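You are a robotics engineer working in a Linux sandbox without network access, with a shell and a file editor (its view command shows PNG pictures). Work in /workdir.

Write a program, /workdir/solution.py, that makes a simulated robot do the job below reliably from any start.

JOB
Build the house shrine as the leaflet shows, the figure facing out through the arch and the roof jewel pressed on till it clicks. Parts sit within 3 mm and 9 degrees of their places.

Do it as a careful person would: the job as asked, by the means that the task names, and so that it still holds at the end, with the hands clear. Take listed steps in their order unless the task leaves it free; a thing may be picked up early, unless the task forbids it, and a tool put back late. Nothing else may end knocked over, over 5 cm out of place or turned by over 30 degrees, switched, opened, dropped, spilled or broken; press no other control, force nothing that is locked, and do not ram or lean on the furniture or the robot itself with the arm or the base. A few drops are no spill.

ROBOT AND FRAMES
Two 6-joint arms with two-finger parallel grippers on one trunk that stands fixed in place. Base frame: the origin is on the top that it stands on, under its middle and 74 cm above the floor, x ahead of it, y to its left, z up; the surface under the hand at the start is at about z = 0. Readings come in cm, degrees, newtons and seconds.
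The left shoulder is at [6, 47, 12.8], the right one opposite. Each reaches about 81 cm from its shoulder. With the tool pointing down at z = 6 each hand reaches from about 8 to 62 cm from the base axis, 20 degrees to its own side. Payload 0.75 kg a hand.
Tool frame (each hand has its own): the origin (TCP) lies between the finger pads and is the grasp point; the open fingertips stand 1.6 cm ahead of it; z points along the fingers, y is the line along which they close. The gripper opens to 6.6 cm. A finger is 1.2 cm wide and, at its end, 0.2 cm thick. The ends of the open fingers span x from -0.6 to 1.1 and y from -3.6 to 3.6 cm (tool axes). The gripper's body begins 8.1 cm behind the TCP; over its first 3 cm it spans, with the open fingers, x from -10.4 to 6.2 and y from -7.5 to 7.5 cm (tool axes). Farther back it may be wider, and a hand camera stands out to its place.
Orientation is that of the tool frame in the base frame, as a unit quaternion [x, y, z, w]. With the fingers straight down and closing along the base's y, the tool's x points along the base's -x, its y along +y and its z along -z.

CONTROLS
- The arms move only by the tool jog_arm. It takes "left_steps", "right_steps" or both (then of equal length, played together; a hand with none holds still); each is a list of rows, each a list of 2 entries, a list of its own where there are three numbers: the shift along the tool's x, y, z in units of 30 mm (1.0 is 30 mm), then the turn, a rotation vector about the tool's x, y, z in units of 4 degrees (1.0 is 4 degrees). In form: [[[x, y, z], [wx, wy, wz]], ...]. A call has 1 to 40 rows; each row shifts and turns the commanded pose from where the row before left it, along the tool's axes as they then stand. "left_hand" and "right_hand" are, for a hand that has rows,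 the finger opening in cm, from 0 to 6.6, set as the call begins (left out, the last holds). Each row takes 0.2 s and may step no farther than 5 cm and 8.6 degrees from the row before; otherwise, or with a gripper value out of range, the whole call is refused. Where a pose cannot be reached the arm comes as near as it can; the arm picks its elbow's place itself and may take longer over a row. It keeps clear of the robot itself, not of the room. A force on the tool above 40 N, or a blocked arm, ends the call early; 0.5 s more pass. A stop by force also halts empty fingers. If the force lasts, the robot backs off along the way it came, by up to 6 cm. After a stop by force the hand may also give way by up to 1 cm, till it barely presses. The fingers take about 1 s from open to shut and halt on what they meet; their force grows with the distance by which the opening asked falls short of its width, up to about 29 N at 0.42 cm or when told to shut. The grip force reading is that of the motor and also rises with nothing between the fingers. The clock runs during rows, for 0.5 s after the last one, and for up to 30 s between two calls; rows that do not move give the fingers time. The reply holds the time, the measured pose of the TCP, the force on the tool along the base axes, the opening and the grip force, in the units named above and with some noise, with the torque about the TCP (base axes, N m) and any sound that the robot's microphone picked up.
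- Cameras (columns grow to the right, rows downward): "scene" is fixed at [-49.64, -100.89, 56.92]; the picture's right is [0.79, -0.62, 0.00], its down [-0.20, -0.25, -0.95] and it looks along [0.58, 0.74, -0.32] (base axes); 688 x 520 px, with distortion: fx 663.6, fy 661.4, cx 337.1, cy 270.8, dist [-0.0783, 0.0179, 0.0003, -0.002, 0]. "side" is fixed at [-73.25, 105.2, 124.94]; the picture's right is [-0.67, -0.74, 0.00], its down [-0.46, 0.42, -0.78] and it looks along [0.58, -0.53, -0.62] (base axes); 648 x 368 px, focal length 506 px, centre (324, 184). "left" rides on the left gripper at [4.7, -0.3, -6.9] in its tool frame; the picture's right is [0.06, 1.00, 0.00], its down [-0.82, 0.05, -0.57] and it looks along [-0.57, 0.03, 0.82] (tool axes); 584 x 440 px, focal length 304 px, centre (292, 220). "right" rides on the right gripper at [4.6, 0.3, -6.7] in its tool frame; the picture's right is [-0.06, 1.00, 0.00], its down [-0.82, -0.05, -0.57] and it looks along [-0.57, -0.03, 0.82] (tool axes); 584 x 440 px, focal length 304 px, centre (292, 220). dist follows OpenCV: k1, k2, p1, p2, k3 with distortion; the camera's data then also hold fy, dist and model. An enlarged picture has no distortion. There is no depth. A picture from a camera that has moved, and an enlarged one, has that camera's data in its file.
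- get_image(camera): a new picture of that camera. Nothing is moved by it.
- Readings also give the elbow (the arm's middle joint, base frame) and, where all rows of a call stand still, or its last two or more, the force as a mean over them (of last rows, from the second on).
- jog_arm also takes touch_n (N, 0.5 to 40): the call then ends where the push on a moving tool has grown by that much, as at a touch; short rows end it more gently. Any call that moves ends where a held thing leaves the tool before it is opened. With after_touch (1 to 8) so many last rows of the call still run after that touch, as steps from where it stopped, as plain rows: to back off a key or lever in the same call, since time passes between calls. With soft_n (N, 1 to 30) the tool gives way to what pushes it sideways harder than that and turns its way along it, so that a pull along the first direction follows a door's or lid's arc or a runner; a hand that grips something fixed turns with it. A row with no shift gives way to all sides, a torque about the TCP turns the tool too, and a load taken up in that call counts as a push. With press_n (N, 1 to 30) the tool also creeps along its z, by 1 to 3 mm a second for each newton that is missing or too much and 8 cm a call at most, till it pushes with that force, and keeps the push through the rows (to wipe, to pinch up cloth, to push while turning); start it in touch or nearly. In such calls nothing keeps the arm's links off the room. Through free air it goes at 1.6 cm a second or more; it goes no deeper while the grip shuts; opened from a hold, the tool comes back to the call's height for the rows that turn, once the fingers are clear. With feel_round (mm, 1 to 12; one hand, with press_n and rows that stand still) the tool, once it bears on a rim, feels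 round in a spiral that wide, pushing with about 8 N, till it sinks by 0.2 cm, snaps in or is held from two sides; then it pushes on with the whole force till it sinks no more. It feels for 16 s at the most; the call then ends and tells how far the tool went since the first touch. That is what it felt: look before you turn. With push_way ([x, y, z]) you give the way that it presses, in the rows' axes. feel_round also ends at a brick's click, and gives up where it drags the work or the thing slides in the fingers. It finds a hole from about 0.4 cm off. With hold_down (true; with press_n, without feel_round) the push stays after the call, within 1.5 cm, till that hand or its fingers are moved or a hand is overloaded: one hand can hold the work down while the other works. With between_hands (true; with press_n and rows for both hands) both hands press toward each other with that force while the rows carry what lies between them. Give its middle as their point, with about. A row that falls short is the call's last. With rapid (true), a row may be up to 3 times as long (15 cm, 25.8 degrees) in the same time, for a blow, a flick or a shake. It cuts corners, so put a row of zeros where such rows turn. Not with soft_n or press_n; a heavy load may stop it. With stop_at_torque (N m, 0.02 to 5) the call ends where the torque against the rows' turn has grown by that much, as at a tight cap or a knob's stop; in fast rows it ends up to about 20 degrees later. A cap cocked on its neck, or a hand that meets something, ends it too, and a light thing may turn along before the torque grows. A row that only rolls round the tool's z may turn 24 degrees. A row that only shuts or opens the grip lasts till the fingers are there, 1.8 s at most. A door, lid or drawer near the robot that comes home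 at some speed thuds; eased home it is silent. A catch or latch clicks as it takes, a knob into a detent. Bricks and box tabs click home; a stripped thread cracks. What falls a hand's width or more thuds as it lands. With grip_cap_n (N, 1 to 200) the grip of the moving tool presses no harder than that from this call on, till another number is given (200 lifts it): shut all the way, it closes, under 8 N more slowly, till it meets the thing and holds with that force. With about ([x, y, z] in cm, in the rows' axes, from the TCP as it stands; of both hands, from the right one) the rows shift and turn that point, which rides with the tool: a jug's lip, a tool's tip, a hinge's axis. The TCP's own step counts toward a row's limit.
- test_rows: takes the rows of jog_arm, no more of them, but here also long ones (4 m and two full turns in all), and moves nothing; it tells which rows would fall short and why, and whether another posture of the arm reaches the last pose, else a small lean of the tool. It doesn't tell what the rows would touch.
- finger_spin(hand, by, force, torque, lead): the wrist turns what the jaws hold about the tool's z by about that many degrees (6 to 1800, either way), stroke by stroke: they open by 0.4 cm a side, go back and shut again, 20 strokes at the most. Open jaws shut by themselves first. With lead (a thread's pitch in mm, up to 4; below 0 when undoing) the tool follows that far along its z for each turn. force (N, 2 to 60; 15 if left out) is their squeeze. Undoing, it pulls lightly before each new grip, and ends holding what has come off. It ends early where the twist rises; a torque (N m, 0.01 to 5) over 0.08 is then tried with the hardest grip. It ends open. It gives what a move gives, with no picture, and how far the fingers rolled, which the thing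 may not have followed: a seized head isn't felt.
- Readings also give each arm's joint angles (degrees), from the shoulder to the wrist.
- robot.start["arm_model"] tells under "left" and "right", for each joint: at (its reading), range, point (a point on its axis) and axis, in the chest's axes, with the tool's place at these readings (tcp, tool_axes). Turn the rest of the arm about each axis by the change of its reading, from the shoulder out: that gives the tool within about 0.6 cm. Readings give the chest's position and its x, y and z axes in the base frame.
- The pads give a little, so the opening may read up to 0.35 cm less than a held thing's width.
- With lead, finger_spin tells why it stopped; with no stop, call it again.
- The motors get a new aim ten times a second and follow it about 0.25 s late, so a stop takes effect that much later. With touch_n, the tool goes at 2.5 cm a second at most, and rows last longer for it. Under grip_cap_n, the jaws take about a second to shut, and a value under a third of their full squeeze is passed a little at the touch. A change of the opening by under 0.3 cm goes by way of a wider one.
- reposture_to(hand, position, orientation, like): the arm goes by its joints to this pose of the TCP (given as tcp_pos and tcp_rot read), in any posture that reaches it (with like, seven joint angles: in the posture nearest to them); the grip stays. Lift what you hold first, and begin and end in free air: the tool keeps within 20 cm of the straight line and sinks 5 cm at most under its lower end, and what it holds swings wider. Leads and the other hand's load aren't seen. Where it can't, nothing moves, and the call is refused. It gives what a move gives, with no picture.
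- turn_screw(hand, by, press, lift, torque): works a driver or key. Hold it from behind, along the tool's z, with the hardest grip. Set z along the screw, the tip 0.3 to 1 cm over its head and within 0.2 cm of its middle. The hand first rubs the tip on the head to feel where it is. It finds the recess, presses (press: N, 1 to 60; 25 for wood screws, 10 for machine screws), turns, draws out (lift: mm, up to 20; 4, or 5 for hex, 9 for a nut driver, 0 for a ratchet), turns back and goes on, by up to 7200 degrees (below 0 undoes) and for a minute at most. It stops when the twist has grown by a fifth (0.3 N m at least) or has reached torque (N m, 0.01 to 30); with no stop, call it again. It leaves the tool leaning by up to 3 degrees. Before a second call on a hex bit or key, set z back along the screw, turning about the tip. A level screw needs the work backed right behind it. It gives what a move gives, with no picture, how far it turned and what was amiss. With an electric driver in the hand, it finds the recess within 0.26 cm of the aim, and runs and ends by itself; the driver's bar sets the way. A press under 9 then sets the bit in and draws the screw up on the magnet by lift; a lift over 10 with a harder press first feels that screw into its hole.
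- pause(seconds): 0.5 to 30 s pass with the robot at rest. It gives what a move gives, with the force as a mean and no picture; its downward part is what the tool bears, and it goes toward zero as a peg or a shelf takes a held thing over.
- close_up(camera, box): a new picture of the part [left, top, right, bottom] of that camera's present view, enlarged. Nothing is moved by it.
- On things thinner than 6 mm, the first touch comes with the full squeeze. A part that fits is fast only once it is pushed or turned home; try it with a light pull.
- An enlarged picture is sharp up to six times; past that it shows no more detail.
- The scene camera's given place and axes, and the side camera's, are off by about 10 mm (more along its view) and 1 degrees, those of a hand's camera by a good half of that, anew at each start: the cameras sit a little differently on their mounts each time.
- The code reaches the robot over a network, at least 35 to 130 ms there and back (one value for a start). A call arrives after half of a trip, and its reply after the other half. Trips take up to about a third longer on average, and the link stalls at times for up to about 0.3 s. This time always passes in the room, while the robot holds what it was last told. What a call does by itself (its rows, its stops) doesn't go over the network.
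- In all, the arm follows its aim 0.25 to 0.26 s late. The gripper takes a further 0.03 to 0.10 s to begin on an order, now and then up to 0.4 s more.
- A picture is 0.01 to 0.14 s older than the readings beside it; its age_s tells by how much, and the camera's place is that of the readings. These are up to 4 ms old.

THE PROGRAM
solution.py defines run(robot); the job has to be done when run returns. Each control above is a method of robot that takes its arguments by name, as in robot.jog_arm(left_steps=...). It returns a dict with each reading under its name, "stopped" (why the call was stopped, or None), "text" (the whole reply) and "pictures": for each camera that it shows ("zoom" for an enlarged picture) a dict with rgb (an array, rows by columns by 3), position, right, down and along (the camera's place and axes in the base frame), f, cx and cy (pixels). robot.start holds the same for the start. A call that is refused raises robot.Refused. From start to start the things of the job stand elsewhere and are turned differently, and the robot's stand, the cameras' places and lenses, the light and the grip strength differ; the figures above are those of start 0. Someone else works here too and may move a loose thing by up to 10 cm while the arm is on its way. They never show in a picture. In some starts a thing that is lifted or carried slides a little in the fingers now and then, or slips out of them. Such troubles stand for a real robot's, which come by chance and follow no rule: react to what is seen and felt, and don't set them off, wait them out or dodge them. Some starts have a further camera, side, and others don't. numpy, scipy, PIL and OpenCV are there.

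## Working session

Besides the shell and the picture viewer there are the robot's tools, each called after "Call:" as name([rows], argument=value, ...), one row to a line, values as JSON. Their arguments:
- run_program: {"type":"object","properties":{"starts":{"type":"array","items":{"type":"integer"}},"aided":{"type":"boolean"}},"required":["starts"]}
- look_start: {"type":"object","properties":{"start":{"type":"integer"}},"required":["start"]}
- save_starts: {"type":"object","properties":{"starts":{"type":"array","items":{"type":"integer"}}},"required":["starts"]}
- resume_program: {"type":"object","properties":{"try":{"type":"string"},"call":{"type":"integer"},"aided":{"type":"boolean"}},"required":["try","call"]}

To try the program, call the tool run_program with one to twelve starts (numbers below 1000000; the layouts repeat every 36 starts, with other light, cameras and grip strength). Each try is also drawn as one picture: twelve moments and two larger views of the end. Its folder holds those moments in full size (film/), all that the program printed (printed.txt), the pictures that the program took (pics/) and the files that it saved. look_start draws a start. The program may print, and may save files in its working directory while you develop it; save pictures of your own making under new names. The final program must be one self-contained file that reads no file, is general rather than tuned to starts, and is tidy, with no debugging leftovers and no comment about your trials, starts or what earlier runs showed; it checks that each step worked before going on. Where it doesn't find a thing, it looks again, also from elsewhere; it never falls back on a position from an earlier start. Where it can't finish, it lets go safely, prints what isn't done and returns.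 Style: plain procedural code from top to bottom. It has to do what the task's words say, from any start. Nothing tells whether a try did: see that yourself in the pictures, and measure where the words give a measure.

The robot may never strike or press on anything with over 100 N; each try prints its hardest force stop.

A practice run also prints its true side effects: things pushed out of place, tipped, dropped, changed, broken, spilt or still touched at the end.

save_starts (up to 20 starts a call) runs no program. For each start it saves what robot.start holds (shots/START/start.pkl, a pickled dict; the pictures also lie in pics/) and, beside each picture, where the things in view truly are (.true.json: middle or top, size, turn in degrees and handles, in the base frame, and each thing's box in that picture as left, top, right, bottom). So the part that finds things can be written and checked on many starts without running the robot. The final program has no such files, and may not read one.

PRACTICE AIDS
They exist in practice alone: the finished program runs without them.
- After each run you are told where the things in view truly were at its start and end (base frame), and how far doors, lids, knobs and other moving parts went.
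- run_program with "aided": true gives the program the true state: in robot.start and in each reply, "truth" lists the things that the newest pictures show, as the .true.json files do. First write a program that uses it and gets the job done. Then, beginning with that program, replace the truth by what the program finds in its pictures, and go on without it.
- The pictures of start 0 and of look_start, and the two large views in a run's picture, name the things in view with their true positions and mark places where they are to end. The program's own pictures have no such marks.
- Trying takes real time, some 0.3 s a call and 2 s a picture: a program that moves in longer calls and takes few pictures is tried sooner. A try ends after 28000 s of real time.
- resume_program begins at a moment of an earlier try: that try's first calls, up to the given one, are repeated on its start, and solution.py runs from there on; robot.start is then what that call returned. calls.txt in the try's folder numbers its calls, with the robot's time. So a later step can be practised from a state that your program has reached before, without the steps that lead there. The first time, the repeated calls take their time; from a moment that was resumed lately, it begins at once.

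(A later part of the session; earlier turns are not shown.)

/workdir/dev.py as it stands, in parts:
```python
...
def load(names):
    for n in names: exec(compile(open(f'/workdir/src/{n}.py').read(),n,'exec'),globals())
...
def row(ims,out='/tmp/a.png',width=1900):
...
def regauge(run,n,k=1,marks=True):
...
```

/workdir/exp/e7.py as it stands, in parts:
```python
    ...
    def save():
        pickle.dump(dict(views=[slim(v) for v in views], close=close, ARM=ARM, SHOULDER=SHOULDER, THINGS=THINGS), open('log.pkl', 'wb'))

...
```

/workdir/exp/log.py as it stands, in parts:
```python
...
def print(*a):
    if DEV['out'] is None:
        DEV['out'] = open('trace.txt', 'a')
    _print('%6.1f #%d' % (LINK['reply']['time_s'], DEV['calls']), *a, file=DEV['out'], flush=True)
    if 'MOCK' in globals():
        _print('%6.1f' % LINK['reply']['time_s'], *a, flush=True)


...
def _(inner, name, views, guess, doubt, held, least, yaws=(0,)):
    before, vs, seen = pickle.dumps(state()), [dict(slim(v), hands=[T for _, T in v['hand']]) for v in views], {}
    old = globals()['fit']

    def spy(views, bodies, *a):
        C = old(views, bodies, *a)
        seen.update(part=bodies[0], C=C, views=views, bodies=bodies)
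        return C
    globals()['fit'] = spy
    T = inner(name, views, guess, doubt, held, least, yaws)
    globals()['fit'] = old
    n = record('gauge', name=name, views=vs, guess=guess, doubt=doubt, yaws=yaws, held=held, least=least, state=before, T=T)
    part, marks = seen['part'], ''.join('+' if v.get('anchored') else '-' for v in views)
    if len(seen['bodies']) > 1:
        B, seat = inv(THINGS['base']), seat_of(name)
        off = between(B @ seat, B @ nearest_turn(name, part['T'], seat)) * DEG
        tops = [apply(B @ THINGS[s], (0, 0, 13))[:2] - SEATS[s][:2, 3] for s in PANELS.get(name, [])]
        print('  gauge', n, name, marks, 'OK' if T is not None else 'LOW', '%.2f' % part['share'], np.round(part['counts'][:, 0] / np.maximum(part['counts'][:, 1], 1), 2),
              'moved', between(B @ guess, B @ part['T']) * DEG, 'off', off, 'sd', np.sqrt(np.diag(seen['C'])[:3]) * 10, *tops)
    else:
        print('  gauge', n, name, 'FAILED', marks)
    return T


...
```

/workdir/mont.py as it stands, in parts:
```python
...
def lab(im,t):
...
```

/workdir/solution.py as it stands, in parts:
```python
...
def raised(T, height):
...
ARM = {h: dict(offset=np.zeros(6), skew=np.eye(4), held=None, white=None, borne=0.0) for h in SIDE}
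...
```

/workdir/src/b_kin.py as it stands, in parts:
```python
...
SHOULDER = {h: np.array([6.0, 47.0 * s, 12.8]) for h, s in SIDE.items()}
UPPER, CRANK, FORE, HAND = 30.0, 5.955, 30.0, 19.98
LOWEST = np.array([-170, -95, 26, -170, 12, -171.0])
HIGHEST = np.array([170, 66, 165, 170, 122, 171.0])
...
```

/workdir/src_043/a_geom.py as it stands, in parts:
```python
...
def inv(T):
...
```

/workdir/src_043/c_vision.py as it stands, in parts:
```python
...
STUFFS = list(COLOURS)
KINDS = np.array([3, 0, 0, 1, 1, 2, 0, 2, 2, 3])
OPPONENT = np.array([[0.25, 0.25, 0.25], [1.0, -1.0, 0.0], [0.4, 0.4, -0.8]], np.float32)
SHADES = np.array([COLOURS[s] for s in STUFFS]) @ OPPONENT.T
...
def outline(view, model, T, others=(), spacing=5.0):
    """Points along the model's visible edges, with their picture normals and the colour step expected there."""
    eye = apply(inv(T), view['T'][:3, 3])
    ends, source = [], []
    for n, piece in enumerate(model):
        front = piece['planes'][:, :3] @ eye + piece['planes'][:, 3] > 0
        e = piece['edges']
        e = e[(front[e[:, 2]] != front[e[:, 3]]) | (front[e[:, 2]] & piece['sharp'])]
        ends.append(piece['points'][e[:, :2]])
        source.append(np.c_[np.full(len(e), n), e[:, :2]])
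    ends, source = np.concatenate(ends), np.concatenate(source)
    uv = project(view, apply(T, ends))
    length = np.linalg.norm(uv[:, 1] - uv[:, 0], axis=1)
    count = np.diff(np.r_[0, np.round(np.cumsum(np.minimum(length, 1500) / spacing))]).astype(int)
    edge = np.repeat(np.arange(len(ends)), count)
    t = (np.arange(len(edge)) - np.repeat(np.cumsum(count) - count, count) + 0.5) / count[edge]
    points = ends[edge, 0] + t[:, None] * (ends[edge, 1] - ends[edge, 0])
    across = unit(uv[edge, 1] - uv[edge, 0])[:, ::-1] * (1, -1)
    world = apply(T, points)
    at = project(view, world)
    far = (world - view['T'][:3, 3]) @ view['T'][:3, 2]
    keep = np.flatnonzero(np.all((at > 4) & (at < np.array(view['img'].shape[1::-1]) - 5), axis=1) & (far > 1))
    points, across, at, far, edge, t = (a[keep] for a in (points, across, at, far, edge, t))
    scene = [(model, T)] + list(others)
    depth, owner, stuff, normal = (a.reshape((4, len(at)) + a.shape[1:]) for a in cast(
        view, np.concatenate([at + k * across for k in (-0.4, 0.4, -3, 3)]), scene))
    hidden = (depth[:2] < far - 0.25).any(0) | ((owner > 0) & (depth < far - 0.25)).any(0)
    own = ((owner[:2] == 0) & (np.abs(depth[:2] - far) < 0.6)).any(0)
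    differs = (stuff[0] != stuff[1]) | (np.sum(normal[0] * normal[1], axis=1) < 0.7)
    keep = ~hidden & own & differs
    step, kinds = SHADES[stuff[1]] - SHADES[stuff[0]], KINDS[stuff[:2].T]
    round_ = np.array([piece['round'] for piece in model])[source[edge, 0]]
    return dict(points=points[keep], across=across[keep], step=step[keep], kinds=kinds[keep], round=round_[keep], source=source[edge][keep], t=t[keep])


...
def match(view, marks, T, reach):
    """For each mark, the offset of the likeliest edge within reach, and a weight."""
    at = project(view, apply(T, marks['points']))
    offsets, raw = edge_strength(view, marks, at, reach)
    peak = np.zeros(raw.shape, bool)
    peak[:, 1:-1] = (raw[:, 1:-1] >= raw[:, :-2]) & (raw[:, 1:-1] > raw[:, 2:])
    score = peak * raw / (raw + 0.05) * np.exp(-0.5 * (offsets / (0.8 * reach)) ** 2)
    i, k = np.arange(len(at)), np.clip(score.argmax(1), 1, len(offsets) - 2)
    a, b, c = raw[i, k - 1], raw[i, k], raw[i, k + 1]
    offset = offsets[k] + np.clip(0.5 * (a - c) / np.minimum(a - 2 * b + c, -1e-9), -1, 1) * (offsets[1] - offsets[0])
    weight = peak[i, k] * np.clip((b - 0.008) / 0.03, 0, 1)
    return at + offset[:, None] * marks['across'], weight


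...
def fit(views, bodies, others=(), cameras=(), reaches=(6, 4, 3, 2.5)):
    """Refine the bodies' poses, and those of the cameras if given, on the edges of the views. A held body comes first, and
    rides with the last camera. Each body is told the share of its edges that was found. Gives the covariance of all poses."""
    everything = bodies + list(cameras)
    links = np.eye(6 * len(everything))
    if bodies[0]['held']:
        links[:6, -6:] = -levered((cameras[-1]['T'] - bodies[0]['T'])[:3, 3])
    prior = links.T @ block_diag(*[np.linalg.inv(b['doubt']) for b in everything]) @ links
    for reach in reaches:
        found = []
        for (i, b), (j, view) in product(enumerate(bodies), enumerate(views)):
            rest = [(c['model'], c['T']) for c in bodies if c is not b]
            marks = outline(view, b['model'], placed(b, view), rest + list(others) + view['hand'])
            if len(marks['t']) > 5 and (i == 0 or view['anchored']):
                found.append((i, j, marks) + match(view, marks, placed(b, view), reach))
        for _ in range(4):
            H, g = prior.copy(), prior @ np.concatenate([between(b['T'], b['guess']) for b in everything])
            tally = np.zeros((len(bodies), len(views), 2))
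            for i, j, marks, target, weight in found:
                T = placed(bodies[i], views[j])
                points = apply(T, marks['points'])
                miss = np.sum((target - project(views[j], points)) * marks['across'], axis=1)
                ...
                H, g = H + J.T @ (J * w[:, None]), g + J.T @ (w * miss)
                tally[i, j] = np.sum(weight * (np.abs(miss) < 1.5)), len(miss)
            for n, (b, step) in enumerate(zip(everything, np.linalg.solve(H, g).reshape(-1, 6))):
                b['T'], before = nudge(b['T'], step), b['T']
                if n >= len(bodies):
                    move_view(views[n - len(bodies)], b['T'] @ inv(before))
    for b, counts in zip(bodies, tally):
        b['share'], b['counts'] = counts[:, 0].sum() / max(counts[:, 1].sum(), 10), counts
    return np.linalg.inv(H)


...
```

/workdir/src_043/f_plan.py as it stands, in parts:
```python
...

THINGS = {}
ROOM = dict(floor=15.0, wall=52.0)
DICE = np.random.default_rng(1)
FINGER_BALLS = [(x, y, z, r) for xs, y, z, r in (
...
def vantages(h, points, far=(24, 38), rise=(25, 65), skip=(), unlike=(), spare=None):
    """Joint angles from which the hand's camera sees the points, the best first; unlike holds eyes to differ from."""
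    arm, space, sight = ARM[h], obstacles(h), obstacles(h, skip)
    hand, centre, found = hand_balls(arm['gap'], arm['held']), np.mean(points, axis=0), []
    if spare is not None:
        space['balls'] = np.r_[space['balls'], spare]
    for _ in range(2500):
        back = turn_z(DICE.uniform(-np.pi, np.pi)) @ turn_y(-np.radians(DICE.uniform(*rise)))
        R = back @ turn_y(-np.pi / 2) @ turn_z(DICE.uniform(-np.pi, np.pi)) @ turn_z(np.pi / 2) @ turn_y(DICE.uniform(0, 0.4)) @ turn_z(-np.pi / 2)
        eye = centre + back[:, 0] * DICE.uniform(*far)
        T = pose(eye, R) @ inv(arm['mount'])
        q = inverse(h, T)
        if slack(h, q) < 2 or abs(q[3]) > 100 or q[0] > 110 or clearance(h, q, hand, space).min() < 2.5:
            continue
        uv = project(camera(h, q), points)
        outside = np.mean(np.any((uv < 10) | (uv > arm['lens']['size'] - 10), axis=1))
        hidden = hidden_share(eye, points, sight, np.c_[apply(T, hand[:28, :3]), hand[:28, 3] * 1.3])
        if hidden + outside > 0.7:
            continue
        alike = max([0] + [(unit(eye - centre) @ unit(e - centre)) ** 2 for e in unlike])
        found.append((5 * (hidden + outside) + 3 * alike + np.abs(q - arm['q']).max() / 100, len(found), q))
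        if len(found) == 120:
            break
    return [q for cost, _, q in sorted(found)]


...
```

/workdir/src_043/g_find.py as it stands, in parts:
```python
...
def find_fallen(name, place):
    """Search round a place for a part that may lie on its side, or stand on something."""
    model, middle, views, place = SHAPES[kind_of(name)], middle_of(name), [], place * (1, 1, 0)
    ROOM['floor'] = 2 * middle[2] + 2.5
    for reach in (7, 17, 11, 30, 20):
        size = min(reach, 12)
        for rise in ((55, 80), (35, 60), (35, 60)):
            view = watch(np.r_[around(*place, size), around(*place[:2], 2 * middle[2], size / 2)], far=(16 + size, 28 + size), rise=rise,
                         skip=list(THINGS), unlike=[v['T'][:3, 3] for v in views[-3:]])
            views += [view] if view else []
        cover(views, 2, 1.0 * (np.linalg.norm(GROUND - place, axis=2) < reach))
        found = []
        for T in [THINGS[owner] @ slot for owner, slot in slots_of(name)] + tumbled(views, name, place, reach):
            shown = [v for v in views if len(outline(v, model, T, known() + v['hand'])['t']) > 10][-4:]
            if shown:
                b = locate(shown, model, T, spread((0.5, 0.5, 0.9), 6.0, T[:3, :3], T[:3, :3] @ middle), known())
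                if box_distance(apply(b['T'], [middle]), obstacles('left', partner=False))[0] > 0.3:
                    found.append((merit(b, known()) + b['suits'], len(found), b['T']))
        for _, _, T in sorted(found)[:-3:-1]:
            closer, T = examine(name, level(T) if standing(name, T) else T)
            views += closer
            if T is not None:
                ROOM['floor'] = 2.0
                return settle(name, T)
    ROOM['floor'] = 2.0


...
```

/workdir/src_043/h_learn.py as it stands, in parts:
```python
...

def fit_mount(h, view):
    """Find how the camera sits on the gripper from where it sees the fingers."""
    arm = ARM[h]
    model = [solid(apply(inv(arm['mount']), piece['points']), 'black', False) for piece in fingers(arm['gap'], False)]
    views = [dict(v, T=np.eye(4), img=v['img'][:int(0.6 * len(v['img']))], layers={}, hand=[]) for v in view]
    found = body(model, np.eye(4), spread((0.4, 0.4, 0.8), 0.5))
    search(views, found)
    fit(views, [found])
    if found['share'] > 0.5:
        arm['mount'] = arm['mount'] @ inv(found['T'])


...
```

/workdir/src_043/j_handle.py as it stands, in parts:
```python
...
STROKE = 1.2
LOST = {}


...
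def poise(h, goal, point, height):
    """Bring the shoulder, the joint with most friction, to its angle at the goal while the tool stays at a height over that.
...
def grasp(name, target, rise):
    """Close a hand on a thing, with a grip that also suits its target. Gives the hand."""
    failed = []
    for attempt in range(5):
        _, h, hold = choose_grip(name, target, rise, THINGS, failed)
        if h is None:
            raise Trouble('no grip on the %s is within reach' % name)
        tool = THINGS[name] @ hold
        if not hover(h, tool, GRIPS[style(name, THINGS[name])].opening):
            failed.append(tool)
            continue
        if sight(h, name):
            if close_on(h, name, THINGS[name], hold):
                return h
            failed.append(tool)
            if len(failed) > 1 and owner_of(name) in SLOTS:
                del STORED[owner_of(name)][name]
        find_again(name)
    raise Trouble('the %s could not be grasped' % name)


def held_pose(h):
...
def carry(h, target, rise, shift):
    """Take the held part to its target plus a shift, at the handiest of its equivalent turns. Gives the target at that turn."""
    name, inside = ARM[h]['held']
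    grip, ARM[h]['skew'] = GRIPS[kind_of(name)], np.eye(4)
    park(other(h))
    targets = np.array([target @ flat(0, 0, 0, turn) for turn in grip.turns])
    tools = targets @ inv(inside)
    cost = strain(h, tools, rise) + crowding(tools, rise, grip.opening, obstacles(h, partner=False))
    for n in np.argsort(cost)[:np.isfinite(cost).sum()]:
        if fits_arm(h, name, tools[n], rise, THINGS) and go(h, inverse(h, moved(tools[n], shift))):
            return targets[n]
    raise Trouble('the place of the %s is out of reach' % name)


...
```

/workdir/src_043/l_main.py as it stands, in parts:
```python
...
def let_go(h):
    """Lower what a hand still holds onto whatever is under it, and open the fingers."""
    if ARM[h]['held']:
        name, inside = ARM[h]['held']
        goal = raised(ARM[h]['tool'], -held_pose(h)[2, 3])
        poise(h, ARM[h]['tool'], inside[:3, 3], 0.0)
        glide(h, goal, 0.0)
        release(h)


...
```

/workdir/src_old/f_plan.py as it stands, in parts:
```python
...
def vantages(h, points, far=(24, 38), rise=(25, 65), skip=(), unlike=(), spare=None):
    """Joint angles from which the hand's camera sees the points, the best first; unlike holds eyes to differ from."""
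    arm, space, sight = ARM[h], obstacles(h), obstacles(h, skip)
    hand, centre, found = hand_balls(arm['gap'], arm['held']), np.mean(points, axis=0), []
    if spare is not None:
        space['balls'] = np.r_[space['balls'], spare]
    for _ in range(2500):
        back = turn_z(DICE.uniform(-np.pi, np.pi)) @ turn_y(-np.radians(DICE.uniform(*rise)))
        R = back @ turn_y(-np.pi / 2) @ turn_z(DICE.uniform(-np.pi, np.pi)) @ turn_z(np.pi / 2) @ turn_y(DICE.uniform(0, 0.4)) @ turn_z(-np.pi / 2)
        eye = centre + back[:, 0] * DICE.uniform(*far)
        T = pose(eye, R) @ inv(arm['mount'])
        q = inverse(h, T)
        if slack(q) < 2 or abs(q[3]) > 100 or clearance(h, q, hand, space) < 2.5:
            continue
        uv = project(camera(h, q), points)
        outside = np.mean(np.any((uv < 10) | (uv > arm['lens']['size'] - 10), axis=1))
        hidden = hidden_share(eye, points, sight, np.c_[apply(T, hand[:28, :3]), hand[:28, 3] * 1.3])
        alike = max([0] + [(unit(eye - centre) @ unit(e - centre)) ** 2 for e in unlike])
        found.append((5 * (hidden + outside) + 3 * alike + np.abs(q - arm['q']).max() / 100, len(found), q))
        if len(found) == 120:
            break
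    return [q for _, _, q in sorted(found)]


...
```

```bash
cd /workdir && cat > t.py <<'E'
from dev import *
import sys
out=[]
for run in ('043_start9047','043_start9062'):
    for f in sorted(glob.glob('runs/%s/rec/*gauge*'%run))[::9]:
        R,T,_=regauge(run,int(os.path.basename(f)[:3]),marks=False)
        out.append(np.zeros((4,4)) if T is None else T)
np.save(sys.argv[1],out)
E
python t.py /tmp/before.npy && python - <<'E'
def sub(f,a,b):
    s=open(f).read(); assert s.count(a)==1,(f,a,s.count(a)); open(f,'w').write(s.replace(a,b))
f='src/c_vision.py'
sub(f,"""    ends, source = [], []
    for n, piece in enumerate(model):
""","""    ends, round_ = [], []
    for piece in model:
""")
sub(f,"        source.append(np.c_[np.full(len(e), n), e[:, :2]])\n    ends, source = np.concatenate(ends), np.concatenate(source)\n",
      "        round_.append(np.full(len(e), piece['round']))\n    ends, round_ = np.concatenate(ends), np.concatenate(round_)\n")
sub(f,"points, across, at, far, edge, t = (a[keep] for a in (points, across, at, far, edge, t))","points, across, at, far, round_ = (a[keep] for a in (points, across, at, far, round_[edge]))")
sub(f,"    round_ = np.array([piece['round'] for piece in model])[source[edge, 0]]\n","")
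sub(f,", round=round_[keep], source=source[edge][keep], t=t[keep])",", round=round_[keep])")
sub(f," Each body is told the share of its edges that was found. Gives the covariance of all poses."," Each body is told the share of its edges that was found.")
sub(f,"    return np.linalg.inv(H)\n","")
sub(f,"KINDS = np.array([3, 0, 0, 1, 1, 2, 0, 2, 2, 3])\n","KINDS = np.array([3, 0, 0, 1, 1, 2, 0, 2, 2, 3])  # the tint of each stuff: reddish, yellowish, dark or bright\n")
for f in ('src/c_vision.py','src/g_find.py'):
    s=open(f).read(); s=s.replace("marks['t']","marks['points']").replace("v['hand'])['t']","v['hand'])['points']"); open(f,'w').write(s)
sub('src/f_plan.py',"return [q for cost, _, q in sorted(found)]","return [q for _, _, q in sorted(found)]")
sub('src/f_plan.py',"THINGS = {}\n","THINGS = {}  # the pose of each thing that has been found and is not in a hand\n")
sub('src/f_plan.py',"ROOM = dict(floor=15.0, wall=52.0)\n","ROOM = dict(floor=15.0, wall=52.0)  # the arms keep above and before these, where unseen things may stand\n")
sub('src/j_handle.py',"LOST = {}\n","LOST = {}  # where parts that have left the fingers were last known to be\n")
sub('src/h_learn.py',"def fit_mount(h, view):","def fit_mount(h, pictures):")
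sub('src/h_learn.py',"for v in view]","for v in pictures]")
sub('src/b_kin.py',"UPPER, CRANK, FORE, HAND = 30.0, 5.955, 30.0, 19.98\n","UPPER, CRANK, FORE, HAND = 30.0, 5.955, 30.0, 19.98  # lengths of the links\n")
s=open('src/a_geom.py').read()
open('src/a_geom.py','w').write('''"""Builds the house shrine with two arms, guided by the hands' cameras.

The arms are calibrated on the shrine's base, the parts are found on the table, and the base is drawn to where both arms reach it.
Then, in the leaflet's order, each part is grasped, measured over its seat by both cameras, lowered in, let go and checked.
A part that has been moved or has slipped from the fingers is searched for and taken up again.
"""
'''+s)
sub('exp/log.py',"'sd', np.sqrt(np.diag(seen['C'])[:3]) * 10, ","")
E
grep -n "\['t'\]\|source" src/*.py; python t.py /tmp/after.npy && python -c "
import numpy as np;a,b=np.load('/tmp/before.npy'),np.load('/tmp/after.npy');print(len(a),np.abs(a-b).max())"; ./build.sh; python - <<'E'
import ast,re,builtins,symtable
s=open('/workdir/solution.py').read()
t=ast.parse(s)
top=set()
for n in t.body:
    if isinstance(n,(ast.FunctionDef,ast.ClassDef)): top.add(n.name)
    elif isinstance(n,ast.Assign): top|={x.id for tg in n.targets for x in ast.walk(tg) if isinstance(x,ast.Name)}
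    elif isinstance(n,(ast.Import,ast.ImportFrom)): top|={(a.asname or a.name) for a in n.names}
used={x.id for x in ast.walk(t) if isinstance(x,ast.Name) and isinstance(x.ctx,ast.Load)}
print('unused',top-used)
def walk(tb):
    for sy in tb.get_symbols():
        if sy.is_global() and sy.is_referenced() and sy.get_name() not in top and not hasattr(builtins,sy.get_name()): print('undefined',tb.get_name(),sy.get_name())
    for c in tb.get_children(): walk(c)
walk(symtable.symtable(s,'s','exec'))
for f in t.body:
    if isinstance(f,ast.FunctionDef):
        L={x.id for x in ast.walk(f) if isinstance(x,ast.Name) and isinstance(x.ctx,ast.Load)}
        S={x.id for x in ast.walk(f) if isinstance(x,ast.Name) and isinstance(x.ctx,ast.Store)}|{a.arg for a in f.args.args}
        if S-L-{'_'}: print('unused local',f.name,S-L-{'_'})
E
```

```text
20 0.0
2367 solution.py
unused {'run'}
undefined top h
undefined top s
undefined top i
undefined top j
undefined top r
undefined top x
undefined top a
undefined top z
undefined top share
undefined top b
undefined top profile
undefined top y
undefined top levels
undefined top n
undefined top xs
undefined top kind
unused local grasp {'attempt'}
unused local let_go {'name'}
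```

```bash
cd /workdir && python - <<'E'
def sub(f,a,b):
    s=open(f).read(); assert s.count(a)==1,(f,a,s.count(a)); open(f,'w').write(s.replace(a,b))
sub('src/j_handle.py',"    failed = []\n    for attempt in range(5):","    failed = []\n    for _ in range(5):")
sub('src/l_main.py',"        name, inside = ARM[h]['held']\n        goal = raised(ARM[h]['tool'], -held_pose(h)[2, 3])\n        poise(h, ARM[h]['tool'], inside[:3, 3], 0.0)","        goal = raised(ARM[h]['tool'], -held_pose(h)[2, 3])\n        poise(h, ARM[h]['tool'], ARM[h]['held'][1][:3, 3], 0.0)")
E
./build.sh && cp -r src src_044 && cp solution.py solution_044.py && OMP_NUM_THREADS=1 FAST=1 python plan.py 4 | cut -c1-200
grep -n "open(\|import os\|pickle" solution.py; md5sum solution.py
```

```text
2366 solution.py
4 t 1119 cpu 20  | site [30. -1.] 12; aside figure; aside lid; cost plain 4.1; cost lattice 1 4.4
cc0d5ba50e2206fee6ddaebc877ba844  solution.py
```

Call:
run_program(starts=[10008,10012,10015,10021,10025,10029,10037,10042])

```text
start 10008: the program ran to its end; ended at 1594 s after 1050 calls; force stops 0; side effects: none; picture: runs/044_start10008/film.png
truly, at the start (base frame, cm): shrine base middle [17.3, 3.4, 1.7], turned -88.0 degrees; lotus seat middle [37.3, 0.4, 1.3], turned -165.0 degrees; robed figure middle [47.5, -1.9, 3.7], turned -47.0 degrees; leaf halo middle [32.0, -29.4, 6.6], turned -7.0 degrees; lattice panel middle [34.1, -11.7, 6.5], turned -7.0 degrees; arch panel middle [33.6, -16.1, 6.5], turned -7.0 degrees; lattice panel middle [33.1, -20.5, 6.5], turned -7.0 degrees; plain panel middle [32.6, -24.9, 6.5], turned -7.0 degrees; grooved post middle [17.2, 33.7, 8.0], turned -68.0 degrees; grooved post middle [19.1, 29.1, 8.0], turned -68.0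 degrees; grooved post middle [20.9, 24.5, 8.0], turned -68.0 degrees; grooved post middle [22.8, 19.8, 8.0], turned -68.0 degrees; ceiling board middle [42.1, 22.8, 1.2], turned -107.0 degrees; shrine roof middle [42.6, 44.2, 3.0], turned -51.0 degrees; candlestick middle [31.4, 1.8, 3.2], turned -53.0 degrees; candlestick middle [60.1, -25.0, 3.2], turned 144.0 degrees
truly, at the end (base frame, cm): shrine base middle [21.7, -1.2, 1.7], turned -66.0 degrees; lotus seat middle [24.1, -0.1, 3.7], turned -67.0 degrees; robed figure middle [24.2, -0.1, 7.8], turned -68.0 degrees; leaf halo middle [26.8, 1.1, 7.0], turned -66.0 degrees; lattice panel middle [26.3, -4.0, 8.3], turned -156.0 degrees; arch panel middle [20.3, -1.8, 8.3], turned -66.0 degrees; lattice panel middle [22.6, 4.2, 8.3], turned -156.0 degrees; plain panel middle [28.5, 1.9, 8.3], turned -66.0 degrees; grooved post middle [26.7, 6.0, 8.4], turned -66.0 degrees; grooved post middle [30.4, -2.2, 8.4], turned -66.0 degrees; grooved post middle [18.4, 2.3, 8.4], turned -66.0 degrees; grooved post middle [22.1, -6.0, 8.4], turned -65.0 degrees; ceiling board middle [24.4, 0.0, 15.6], turned -156.0 degrees; shrine roof middle [24.4, 0.1, 18.4], turned 114.0 degrees; candlestick middle [13.4, 0.5, 5.0], turned -89.0 degrees; candlestick middle [17.5, -8.6, 5.0], turned -167.0 degrees
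The shrine is built, and the jewel has clicked.

start 10012: the program ran to its end; ended at 1686 s after 1095 calls; force stops 0; side effects: none; picture: runs/044_start10012/film.png
truly, at the start (base frame, cm): shrine base middle [36.1, 11.2, 1.7], turned -88.0 degrees; lotus seat middle [13.5, 11.7, 1.3], turned -111.0 degrees; robed figure middle [38.0, -1.7, 3.7], turned 22.0 degrees; leaf halo middle [41.7, -31.8, 6.6], turned 19.0 degrees; lattice panel middle [36.0, -15.0, 6.5], turned 19.0 degrees; arch panel middle [37.4, -19.2, 6.5], turned 19.0 degrees; lattice panel middle [38.8, -23.3, 6.5], turned 19.0 degrees; plain panel middle [40.3, -27.5, 6.5], turned 19.0 degrees; grooved post middle [19.2, 47.0, 8.0], turned -96.0 degrees; grooved post middle [18.6, 42.1, 8.0], turned -96.0 degrees; grooved post middle [18.1, 37.1, 8.0], turned -96.0 degrees; grooved post middle [17.5, 32.1, 8.0], turned -96.0 degrees; ceiling board middle [31.8, 30.9, 1.2], turned -92.0 degrees; shrine roof middle [34.8, 51.5, 3.0], turned 93.0 degrees; candlestick middle [15.9, -4.1, 3.2], turned -66.0 degrees; candlestick middle [6.6, -9.8, 3.2], turned -98.0 degrees
truly, at the end (base frame, cm): shrine base middle [22.6, -0.7, 1.7], turned -76.0 degrees; lotus seat middle [25.2, -0.1, 3.7], turned 104.0 degrees; robed figure middle [25.3, -0.1, 7.8], turned -76.0 degrees; leaf halo middle [28.1, 0.6, 7.0], turned 104.0 degrees; lattice panel middle [26.5, -4.4, 8.3], turned 14.0 degrees; arch panel middle [21.1, -1.1, 8.3], turned -76.0 degrees; lattice panel middle [24.5, 4.4, 8.3], turned 14.0 degrees; plain panel middle [29.8, 1.0, 8.3], turned 103.0 degrees; grooved post middle [22.1, -5.5, 8.4], turned -166.0 degrees; grooved post middle [20.1, 3.3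, 8.4], turned 104.0 degrees; grooved post middle [30.9, -3.3, 8.4], turned 103.0 degrees; grooved post middle [28.8, 5.4, 8.4], turned 104.0 degrees; ceiling board middle [25.5, -0.1, 15.6], turned -166.0 degrees; shrine roof middle [25.5, -0.1, 18.4], turned 14.0 degrees; candlestick middle [14.7, 2.5, 5.0], turned -129.0 degrees; candlestick middle [17.0, -7.1, 5.0], turned -159.0 degrees
The shrine is built, and the jewel has clicked.

start 10015: the program ran to its end; ended at 1709 s after 1096 calls; force stops 0; side effects: none; picture: runs/044_start10015/film.png
truly, at the start (base frame, cm): shrine base middle [34.2, -1.3, 1.7], turned -95.0 degrees; lotus seat middle [48.8, -39.4, 1.3], turned -5.0 degrees; robed figure middle [50.5, -12.4, 3.7], turned 46.0 degrees; leaf halo middle [38.5, -39.9, 6.6], turned 3.0 degrees; lattice panel middle [37.6, -22.2, 6.5], turned 3.0 degrees; arch panel middle [37.8, -26.6, 6.5], turned 3.0 degrees; lattice panel middle [38.0, -31.0, 6.5], turned 3.0 degrees; plain panel middle [38.3, -35.4, 6.5], turned 3.0 degrees; grooved post middle [20.9, 35.4, 8.0], turned -90.0 degrees; grooved post middle [20.9, 30.4, 8.0], turned -90.0 degrees; grooved post middle [20.9, 25.4, 8.0], turned -90.0 degrees; grooved post middle [21.0, 20.4, 8.0], turned -90.0 degrees; ceiling board middle [40.9, 16.1, 1.2], turned 176.0 degrees; shrine roof middle [51.5, 40.7, 3.0], turned -66.0 degrees; candlestick middle [54.8, -31.6, 3.2], turned 110.0 degrees; candlestick middle [25.8, -17.3, 3.2], turned 128.0 degrees
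truly, at the end (base frame, cm): shrine base middle [22.9, -4.7, 1.7], turned -73.0 degrees; lotus seat middle [25.5, -3.9, 3.7], turned -72.0 degrees; robed figure middle [25.5, -3.9, 7.8], turned -71.0 degrees; leaf halo middle [28.3, -3.0, 7.0], turned -72.0 degrees; lattice panel middle [27.0, -8.1, 8.3], turned 17.0 degrees; arch panel middle [21.5, -5.1, 8.3], turned 107.0 degrees; lattice panel middle [24.3, 0.6, 8.3], turned 17.0 degrees; plain panel middle [30.1, -2.5, 8.3], turned 107.0 degrees; grooved post middle [28.7, 1.9, 8.4], turned 107.0 degrees; grooved post middle [31.4, -6.8, 8.4], turned 107.0 degrees; grooved post middle [20.1, -0.8, 8.4], turned 107.0 degrees; grooved post middle [22.8, -9.4, 8.4], turned 17.0 degrees; ceiling board middle [25.7, -3.8, 15.6], turned -73.0 degrees; shrine roof middle [25.7, -3.9, 18.4], turned 107.0 degrees; candlestick middle [14.9, -1.9, 5.0], turned 113.0 degrees; candlestick middle [17.8, -11.5, 5.0], turned 99.0 degrees
The shrine is built, and the jewel has clicked.

start 10021: the program ran to its end; ended at 1748 s after 1096 calls; force stops 0; side effects: none; picture: runs/044_start10021/film.png
truly, at the start (base frame, cm): shrine base middle [39.7, -1.1, 1.7], turned -98.0 degrees; lotus seat middle [15.1, -5.0, 1.3], turned -154.0 degrees; robed figure middle [58.6, -21.3, 3.7], turned -144.0 degrees; leaf halo middle [34.6, -41.9, 6.6], turned 4.0 degrees; lattice panel middle [33.4, -24.2, 6.5], turned 4.0 degrees; arch panel middle [33.7, -28.5, 6.5], turned 4.0 degrees; lattice panel middle [34.0, -32.9, 6.5], turned 4.0 degrees; plain panel middle [34.3, -37.3, 6.5], turned 4.0 degrees; grooved post middle [22.1, 32.7, 8.0], turned -115.0 degrees; grooved post middle [20.0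, 28.2, 8.0], turned -115.0 degrees; grooved post middle [17.9, 23.7, 8.0], turned -115.0 degrees; grooved post middle [15.7, 19.2, 8.0], turned -115.0 degrees; ceiling board middle [37.0, 21.7, 1.2], turned -109.0 degrees; shrine roof middle [44.3, 42.1, 3.0], turned 22.0 degrees; candlestick middle [50.3, -15.6, 3.2], turned 150.0 degrees; candlestick middle [31.3, -13.3, 3.2], turned 36.0 degrees
truly, at the end (base frame, cm): shrine base middle [22.1, -4.7, 1.7], turned -76.0 degrees; lotus seat middle [24.8, -4.1, 3.7], turned -167.0 degrees; robed figure middle [24.8, -4.1, 7.8], turned -78.0 degrees; leaf halo middle [27.6, -3.3, 7.0], turned -76.0 degrees; lattice panel middle [26.2, -8.4, 8.3], turned 14.0 degrees; arch panel middle [20.8, -5.1, 8.3], turned 104.0 degrees; lattice panel middle [24.0, 0.4, 8.3], turned 14.0 degrees; plain panel middle [29.4, -2.9, 8.3], turned 104.0 degrees; grooved post middle [21.8, -9.5, 8.4], turned -169.0 degrees; grooved post middle [19.6, -0.7, 8.4], turned -162.0 degrees; grooved post middle [30.5, -7.3, 8.4], turned 105.0 degrees; grooved post middle [28.3, 1.5, 8.4], turned 104.0 degrees; ceiling board middle [25.1, -4.0, 15.6], turned 104.0 degrees; shrine roof middle [25.1, -4.0, 18.4], turned -166.0 degrees; candlestick middle [14.2, -1.6, 5.0], turned 137.0 degrees; candlestick middle [16.7, -11.2, 5.0], turned -70.0 degrees
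The shrine is built, and the jewel has clicked.

start 10025: the program ran to its end; ended at 1587 s after 1008 calls; force stops 0; side effects: none; picture: runs/044_start10025/film.png
truly, at the start (base frame, cm): shrine base middle [31.3, 0.4, 1.7], turned -4.0 degrees; lotus seat middle [10.4, -15.5, 1.3], turned -68.0 degrees; robed figure middle [22.1, -31.9, 3.7], turned -152.0 degrees; leaf halo middle [33.3, -39.5, 6.6], turned -1.0 degrees; lattice panel middle [33.7, -21.8, 6.5], turned -1.0 degrees; arch panel middle [33.6, -26.2, 6.5], turned -1.0 degrees; lattice panel middle [33.5, -30.6, 6.5], turned -1.0 degrees; plain panel middle [33.4, -35.0, 6.5], turned -1.0 degrees; grooved post middle [21.5, 31.7, 8.0], turned -84.0 degrees; grooved post middle [22.1, 26.7, 8.0], turned -84.0 degrees; grooved post middle [22.6, 21.7, 8.0], turned -84.0 degrees; grooved post middle [23.1, 16.7, 8.0], turned -84.0 degrees; ceiling board middle [34.6, 25.0, 1.2], turned 4.0 degrees; shrine roof middle [30.4, 44.8, 3.0], turned -6.0 degrees; candlestick middle [47.4, -17.7, 3.2], turned 38.0 degrees; candlestick middle [41.9, -24.6, 3.2], turned -59.0 degrees
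truly, at the end (base frame, cm): shrine base middle [29.9, -5.0, 1.7], turned 19.0 degrees; lotus seat middle [29.0, -2.4, 3.7], turned -161.0 degrees; robed figure middle [29.0, -2.3, 7.8], turned 18.0 degrees; leaf halo middle [28.1, 0.4, 7.0], turned 19.0 degrees; lattice panel middle [33.2, -0.7, 8.3], turned -71.0 degrees; arch panel middle [30.3, -6.4, 8.3], turned -161.0 degrees; lattice panel middle [24.6, -3.6, 8.3], turned 109.0 degrees; plain panel middle [27.4, 2.1, 8.3], turned 19.0 degrees; grooved post middle [23.1, 0.6, 8.4], turned 19.0 degrees; grooved post middle [31.7, 3.6, 8.4], turned -161.0 degrees; grooved post middle [26.1, -7.9, 8.4], turned -71.0 degrees; grooved post middle [34.6, -4.9, 8.4], turned -71.0 degrees; ceiling board middle [28.9, -2.2, 15.6], turned 109.0 degrees; shrine roof middle [28.8, -2.2, 18.4], turned 19.0 degrees; candlestick middle [27.4, -13.0, 5.0], turned 104.0 degrees; candlestick middle [36.9, -9.8, 5.0], turned 24.0 degrees
The shrine is built, and the jewel has clicked.

start 10029: the program ran to its end; ended at 1721 s after 1050 calls; force stops 0; side effects: none; picture: runs/044_start10029/film.png
truly, at the start (base frame, cm): shrine base middle [34.0, -1.8, 1.7], turned -94.0 degrees; lotus seat middle [49.5, -9.8, 1.3], turned 135.0 degrees; robed figure middle [17.6, -21.6, 3.7], turned -8.0 degrees; leaf halo middle [39.8, -39.8, 6.6], turned 0.0 degrees; lattice panel middle [39.8, -22.0, 6.5], turned 0.0 degrees; arch panel middle [39.8, -26.4, 6.5], turned 0.0 degrees; lattice panel middle [39.8, -30.8, 6.5], turned 0.0 degrees; plain panel middle [39.8, -35.3, 6.5], turned 0.0 degrees; grooved post middle [19.2, 33.2, 8.0], turned -100.0 degrees; grooved post middle [18.3, 28.3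, 8.0], turned -100.0 degrees; grooved post middle [17.4, 23.3, 8.0], turned -100.0 degrees; grooved post middle [16.6, 18.4, 8.0], turned -100.0 degrees; ceiling board middle [34.1, 17.9, 1.2], turned -170.0 degrees; shrine roof middle [37.5, 42.5, 3.0], turned -81.0 degrees; candlestick middle [34.9, -17.1, 3.2], turned 92.0 degrees; candlestick middle [20.2, -40.2, 3.2], turned 19.0 degrees
truly, at the end (base frame, cm): shrine base middle [22.0, -4.6, 1.7], turned -83.0 degrees; lotus seat middle [24.7, -4.2, 3.7], turned 97.0 degrees; robed figure middle [24.8, -4.2, 7.8], turned -83.0 degrees; leaf halo middle [27.7, -3.9, 7.0], turned -83.0 degrees; lattice panel middle [25.6, -8.7, 8.3], turned 7.0 degrees; arch panel middle [20.6, -4.8, 8.3], turned 97.0 degrees; lattice panel middle [24.5, 0.3, 8.3], turned 7.0 degrees; plain panel middle [29.6, -3.7, 8.3], turned -83.0 degrees; grooved post middle [29.0, 0.8, 8.4], turned 97.0 degrees; grooved post middle [30.1, -8.2, 8.4], turned 97.0 degrees; grooved post middle [20.0, -0.3, 8.4], turned 7.0 degrees; grooved post middle [21.1, -9.3, 8.4], turned 7.0 degrees; ceiling board middle [25.1, -4.3, 15.6], turned -83.0 degrees; shrine roof middle [25.0, -4.3, 18.4], turned 97.0 degrees; candlestick middle [14.7, -0.4, 5.0], turned 39.0 degrees; candlestick middle [15.9, -10.4, 5.0], turned -139.0 degrees
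The shrine is built, and the jewel has clicked.

start 10037: the program ran to its end; ended at 1598 s after 1012 calls; force stops 0; side effects: none; picture: runs/044_start10037/film.png
truly, at the start (base frame, cm): shrine base middle [17.9, 4.3, 1.7], turned 8.0 degrees; lotus seat middle [43.3, 0.2, 1.3], turned 63.0 degrees; robed figure middle [30.6, 6.8, 3.7], turned -122.0 degrees; leaf halo middle [38.4, -28.1, 6.6], turned 34.0 degrees; lattice panel middle [28.6, -13.3, 6.5], turned 34.0 degrees; arch panel middle [31.0, -17.0, 6.5], turned 34.0 degrees; lattice panel middle [33.4, -20.7, 6.5], turned 34.0 degrees; plain panel middle [35.9, -24.3, 6.5], turned 34.0 degrees; grooved post middle [20.6, 37.0, 8.0], turned -93.0 degrees; grooved post middle [20.4, 32.0, 8.0], turned -93.0 degrees; grooved post middle [20.1, 27.0, 8.0], turned -93.0 degrees; grooved post middle [19.9, 22.0, 8.0], turned -93.0 degrees; ceiling board middle [38.5, 26.0, 1.2], turned 89.0 degrees; shrine roof middle [44.9, 45.6, 3.0], turned 81.0 degrees; candlestick middle [19.0, -39.5, 3.2], turned 88.0 degrees; candlestick middle [20.2, -15.7, 3.2], turned -122.0 degrees
truly, at the end (base frame, cm): shrine base middle [20.1, -1.0, 1.7], turned 31.0 degrees; lotus seat middle [18.6, 1.3, 3.7], turned 121.0 degrees; robed figure middle [18.6, 1.2, 7.8], turned 32.0 degrees; leaf halo middle [17.2, 3.9, 7.0], turned 31.0 degrees; lattice panel middle [22.4, 3.8, 8.3], turned 121.0 degrees; arch panel middle [20.9, -2.3, 8.3], turned -149.0 degrees; lattice panel middle [14.7, -0.8, 8.3], turned 122.0 degrees; plain panel middle [16.2, 5.4, 8.3], turned 31.0 degrees; grooved post middle [12.4, 3.1, 8.4], turned 32.0 degrees; grooved post middle [20.1, 7.7, 8.4],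 turned 32.0 degrees; grooved post middle [17.0, -4.6, 8.4], turned 121.0 degrees; grooved post middle [24.7, 0.0, 8.4], turned -59.0 degrees; ceiling board middle [18.6, 1.5, 15.6], turned 31.0 degrees; shrine roof middle [18.7, 1.5, 18.4], turned 31.0 degrees; candlestick middle [27.9, -4.3, 5.0], turned 43.0 degrees; candlestick middle [19.3, -9.4, 5.0], turned -76.0 degrees
The shrine is built, and the jewel has clicked.

start 10042: the program ran to its end; ended at 1824 s after 1131 calls; force stops 0; side effects: none; picture: runs/044_start10042/film.png
truly, at the start (base frame, cm): shrine base middle [35.2, 0.3, 1.7], turned -93.0 degrees; lotus seat middle [50.3, -8.9, 1.3], turned -15.0 degrees; robed figure middle [17.4, -21.0, 3.7], turned 56.0 degrees; leaf halo middle [39.2, -44.0, 6.6], turned 3.0 degrees; lattice panel middle [38.2, -26.3, 6.5], turned 3.0 degrees; arch panel middle [38.4, -30.7, 6.5], turned 3.0 degrees; lattice panel middle [38.7, -35.1, 6.5], turned 3.0 degrees; plain panel middle [38.9, -39.5, 6.5], turned 3.0 degrees; grooved post middle [27.3, 33.7, 8.0], turned -119.0 degrees; grooved post middle [24.8, 29.3, 8.0], turned -119.0 degrees; grooved post middle [22.4, 24.9, 8.0], turned -119.0 degrees; grooved post middle [20.0, 20.6, 8.0], turned -119.0 degrees; ceiling board middle [45.3, 18.4, 1.2], turned -79.0 degrees; shrine roof middle [44.4, 40.3, 3.0], turned 161.0 degrees; candlestick middle [57.8, -22.5, 3.2], turned 177.0 degrees; candlestick middle [27.3, -24.5, 3.2], turned 76.0 degrees
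truly, at the end (base frame, cm): shrine base middle [23.5, -4.8, 1.7], turned -69.0 degrees; lotus seat middle [26.0, -3.8, 3.7], turned -72.0 degrees; robed figure middle [26.0, -3.8, 7.8], turned -77.0 degrees; leaf halo middle [28.8, -2.7, 7.0], turned -69.0 degrees; lattice panel middle [27.9, -7.8, 8.3], turned 21.0 degrees; arch panel middle [22.0, -5.3, 8.3], turned 111.0 degrees; lattice panel middle [24.7, 0.5, 8.3], turned 21.0 degrees; plain panel middle [30.5, -2.1, 8.3], turned 111.0 degrees; grooved post middle [23.7, -9.5, 8.4], turned -159.0 degrees; grooved post middle [20.5, -1.1, 8.4], turned 21.0 degrees; grooved post middle [32.1, -6.3, 8.4], turned 111.0 degrees; grooved post middle [28.9, 2.1, 8.4], turned 111.0 degrees; ceiling board middle [26.3, -3.8, 15.6], turned 21.0 degrees; shrine roof middle [26.4, -3.8, 18.4], turned -159.0 degrees; candlestick middle [18.9, -11.8, 5.0], turned -177.0 degrees; candlestick middle [15.3, -2.5, 5.0], turned 52.0 degrees
The shrine is built, and the jewel has clicked.
```

```bash
cd /workdir; ls runs/044_start10042; for d in runs/044_*; do echo $d $(cat $d/printed.txt | tr '\n' '|') $(grep -c . $d/calls.txt) $(ls $d/pics/*.png | wc -l); done; sed -n 1,3p runs/044_start10042/calls.txt | cut -c1-250; grep -n "_hand" runs/044_start10042/calls.txt | grep -v '6\.6' | cut -c1-140 | head -30
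```

```text
calls.txt
film
film.png
pics
printed.txt
solution.py
runs/044_start10008 The shrine is built, and the jewel has clicked.| 1050 274
runs/044_start10012 The shrine is built, and the jewel has clicked.| 1095 268
runs/044_start10015 The shrine is built, and the jewel has clicked.| 1096 300
runs/044_start10021 The shrine is built, and the jewel has clicked.| 1096 294
runs/044_start10025 The shrine is built, and the jewel has clicked.| 1008 264
runs/044_start10029 The shrine is built, and the jewel has clicked.| 1050 277
runs/044_start10037 The shrine is built, and the jewel has clicked.| 1012 267
runs/044_start10042 The shrine is built, and the jewel has clicked.| 1131 302
1 0.1 s test_rows
2 2.8 s jog_arm
3 3.0 s test_rows
```

```bash
cd /workdir && python - <<'E'
import glob,cv2,os,numpy as np
from dev import row
ims=[]
for d in sorted(glob.glob('runs/044_start*')):
    p=sorted(glob.glob(d+'/pics/*.png'),key=lambda f:int(os.path.basename(f).split('_')[0]))
    f=sorted(glob.glob(d+'/film/*'))
    print(d,[os.path.basename(x) for x in p[-2:]],[os.path.basename(x) for x in f][-4:])
E
```

```text
runs/044_start10008 ['1106_zoom.png', '1107_zoom.png'] ['08_980s.png', '09_1147s.png', '10_1416s.png', '11_1594s.png']
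runs/044_start10012 ['1153_zoom.png', '1154_zoom.png'] ['08_960s.png', '09_1191s.png', '10_1390s.png', '11_1686s.png']
runs/044_start10015 ['1153_zoom.png', '1154_zoom.png'] ['08_968s.png', '09_1197s.png', '10_1399s.png', '11_1709s.png']
runs/044_start10021 ['1154_zoom.png', '1155_zoom.png'] ['08_1028s.png', '09_1269s.png', '10_1484s.png', '11_1748s.png']
runs/044_start10025 ['1066_zoom.png', '1067_zoom.png'] ['08_934s.png', '09_1151s.png', '10_1346s.png', '11_1587s.png']
runs/044_start10029 ['1109_zoom.png', '1110_zoom.png'] ['08_975s.png', '09_1201s.png', '10_1406s.png', '11_1721s.png']
runs/044_start10037 ['1070_zoom.png', '1071_zoom.png'] ['08_906s.png', '09_1115s.png', '10_1303s.png', '11_1598s.png']
runs/044_start10042 ['1190_zoom.png', '1191_zoom.png'] ['08_1034s.png', '09_1274s.png', '10_1491s.png', '11_1824s.png']
```

```bash
cd /workdir && python - <<'E'
import glob,cv2,os,numpy as np
from dev import row
ims=[]
for d in sorted(glob.glob('runs/044_start*')):
    p=sorted(glob.glob(d+'/pics/*.png'),key=lambda f:int(os.path.basename(f).split('_')[0]))
    f=cv2.imread(sorted(glob.glob(d+'/film/*'))[-1])
    h,w=f.shape[:2]
    a=f[int(h*.15):int(h*.8),int(w*.12):int(w*.7)]
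    a=cv2.resize(a,None,fx=400/a.shape[0],fy=400/a.shape[0],interpolation=cv2.INTER_CUBIC);cv2.putText(a,d[14:],(3,16),0,.6,(0,255,0),2)
    b=cv2.imread(p[-2]);b=cv2.resize(b,None,fx=400/b.shape[0],fy=400/b.shape[0])[:,40:490]
    ims+=[a,b]
row(ims)
ims=[]
d='runs/044_start10042'
T={int(l.split()[0]):l.split()[1] for l in open(d+'/calls.txt')}
p=sorted(glob.glob(d+'/pics/*.png'),key=lambda f:int(os.path.basename(f).split('_')[0]))
for f in p[95:155]:
    b=cv2.resize(cv2.imread(f),(186,140),interpolation=cv2.INTER_AREA);cv2.putText(b,os.path.basename(f)[:-4],(3,12),0,.45,(0,255,0),1);ims.append(b)
row(ims,'/tmp/b.png')
E
```

```text
(no output)
```

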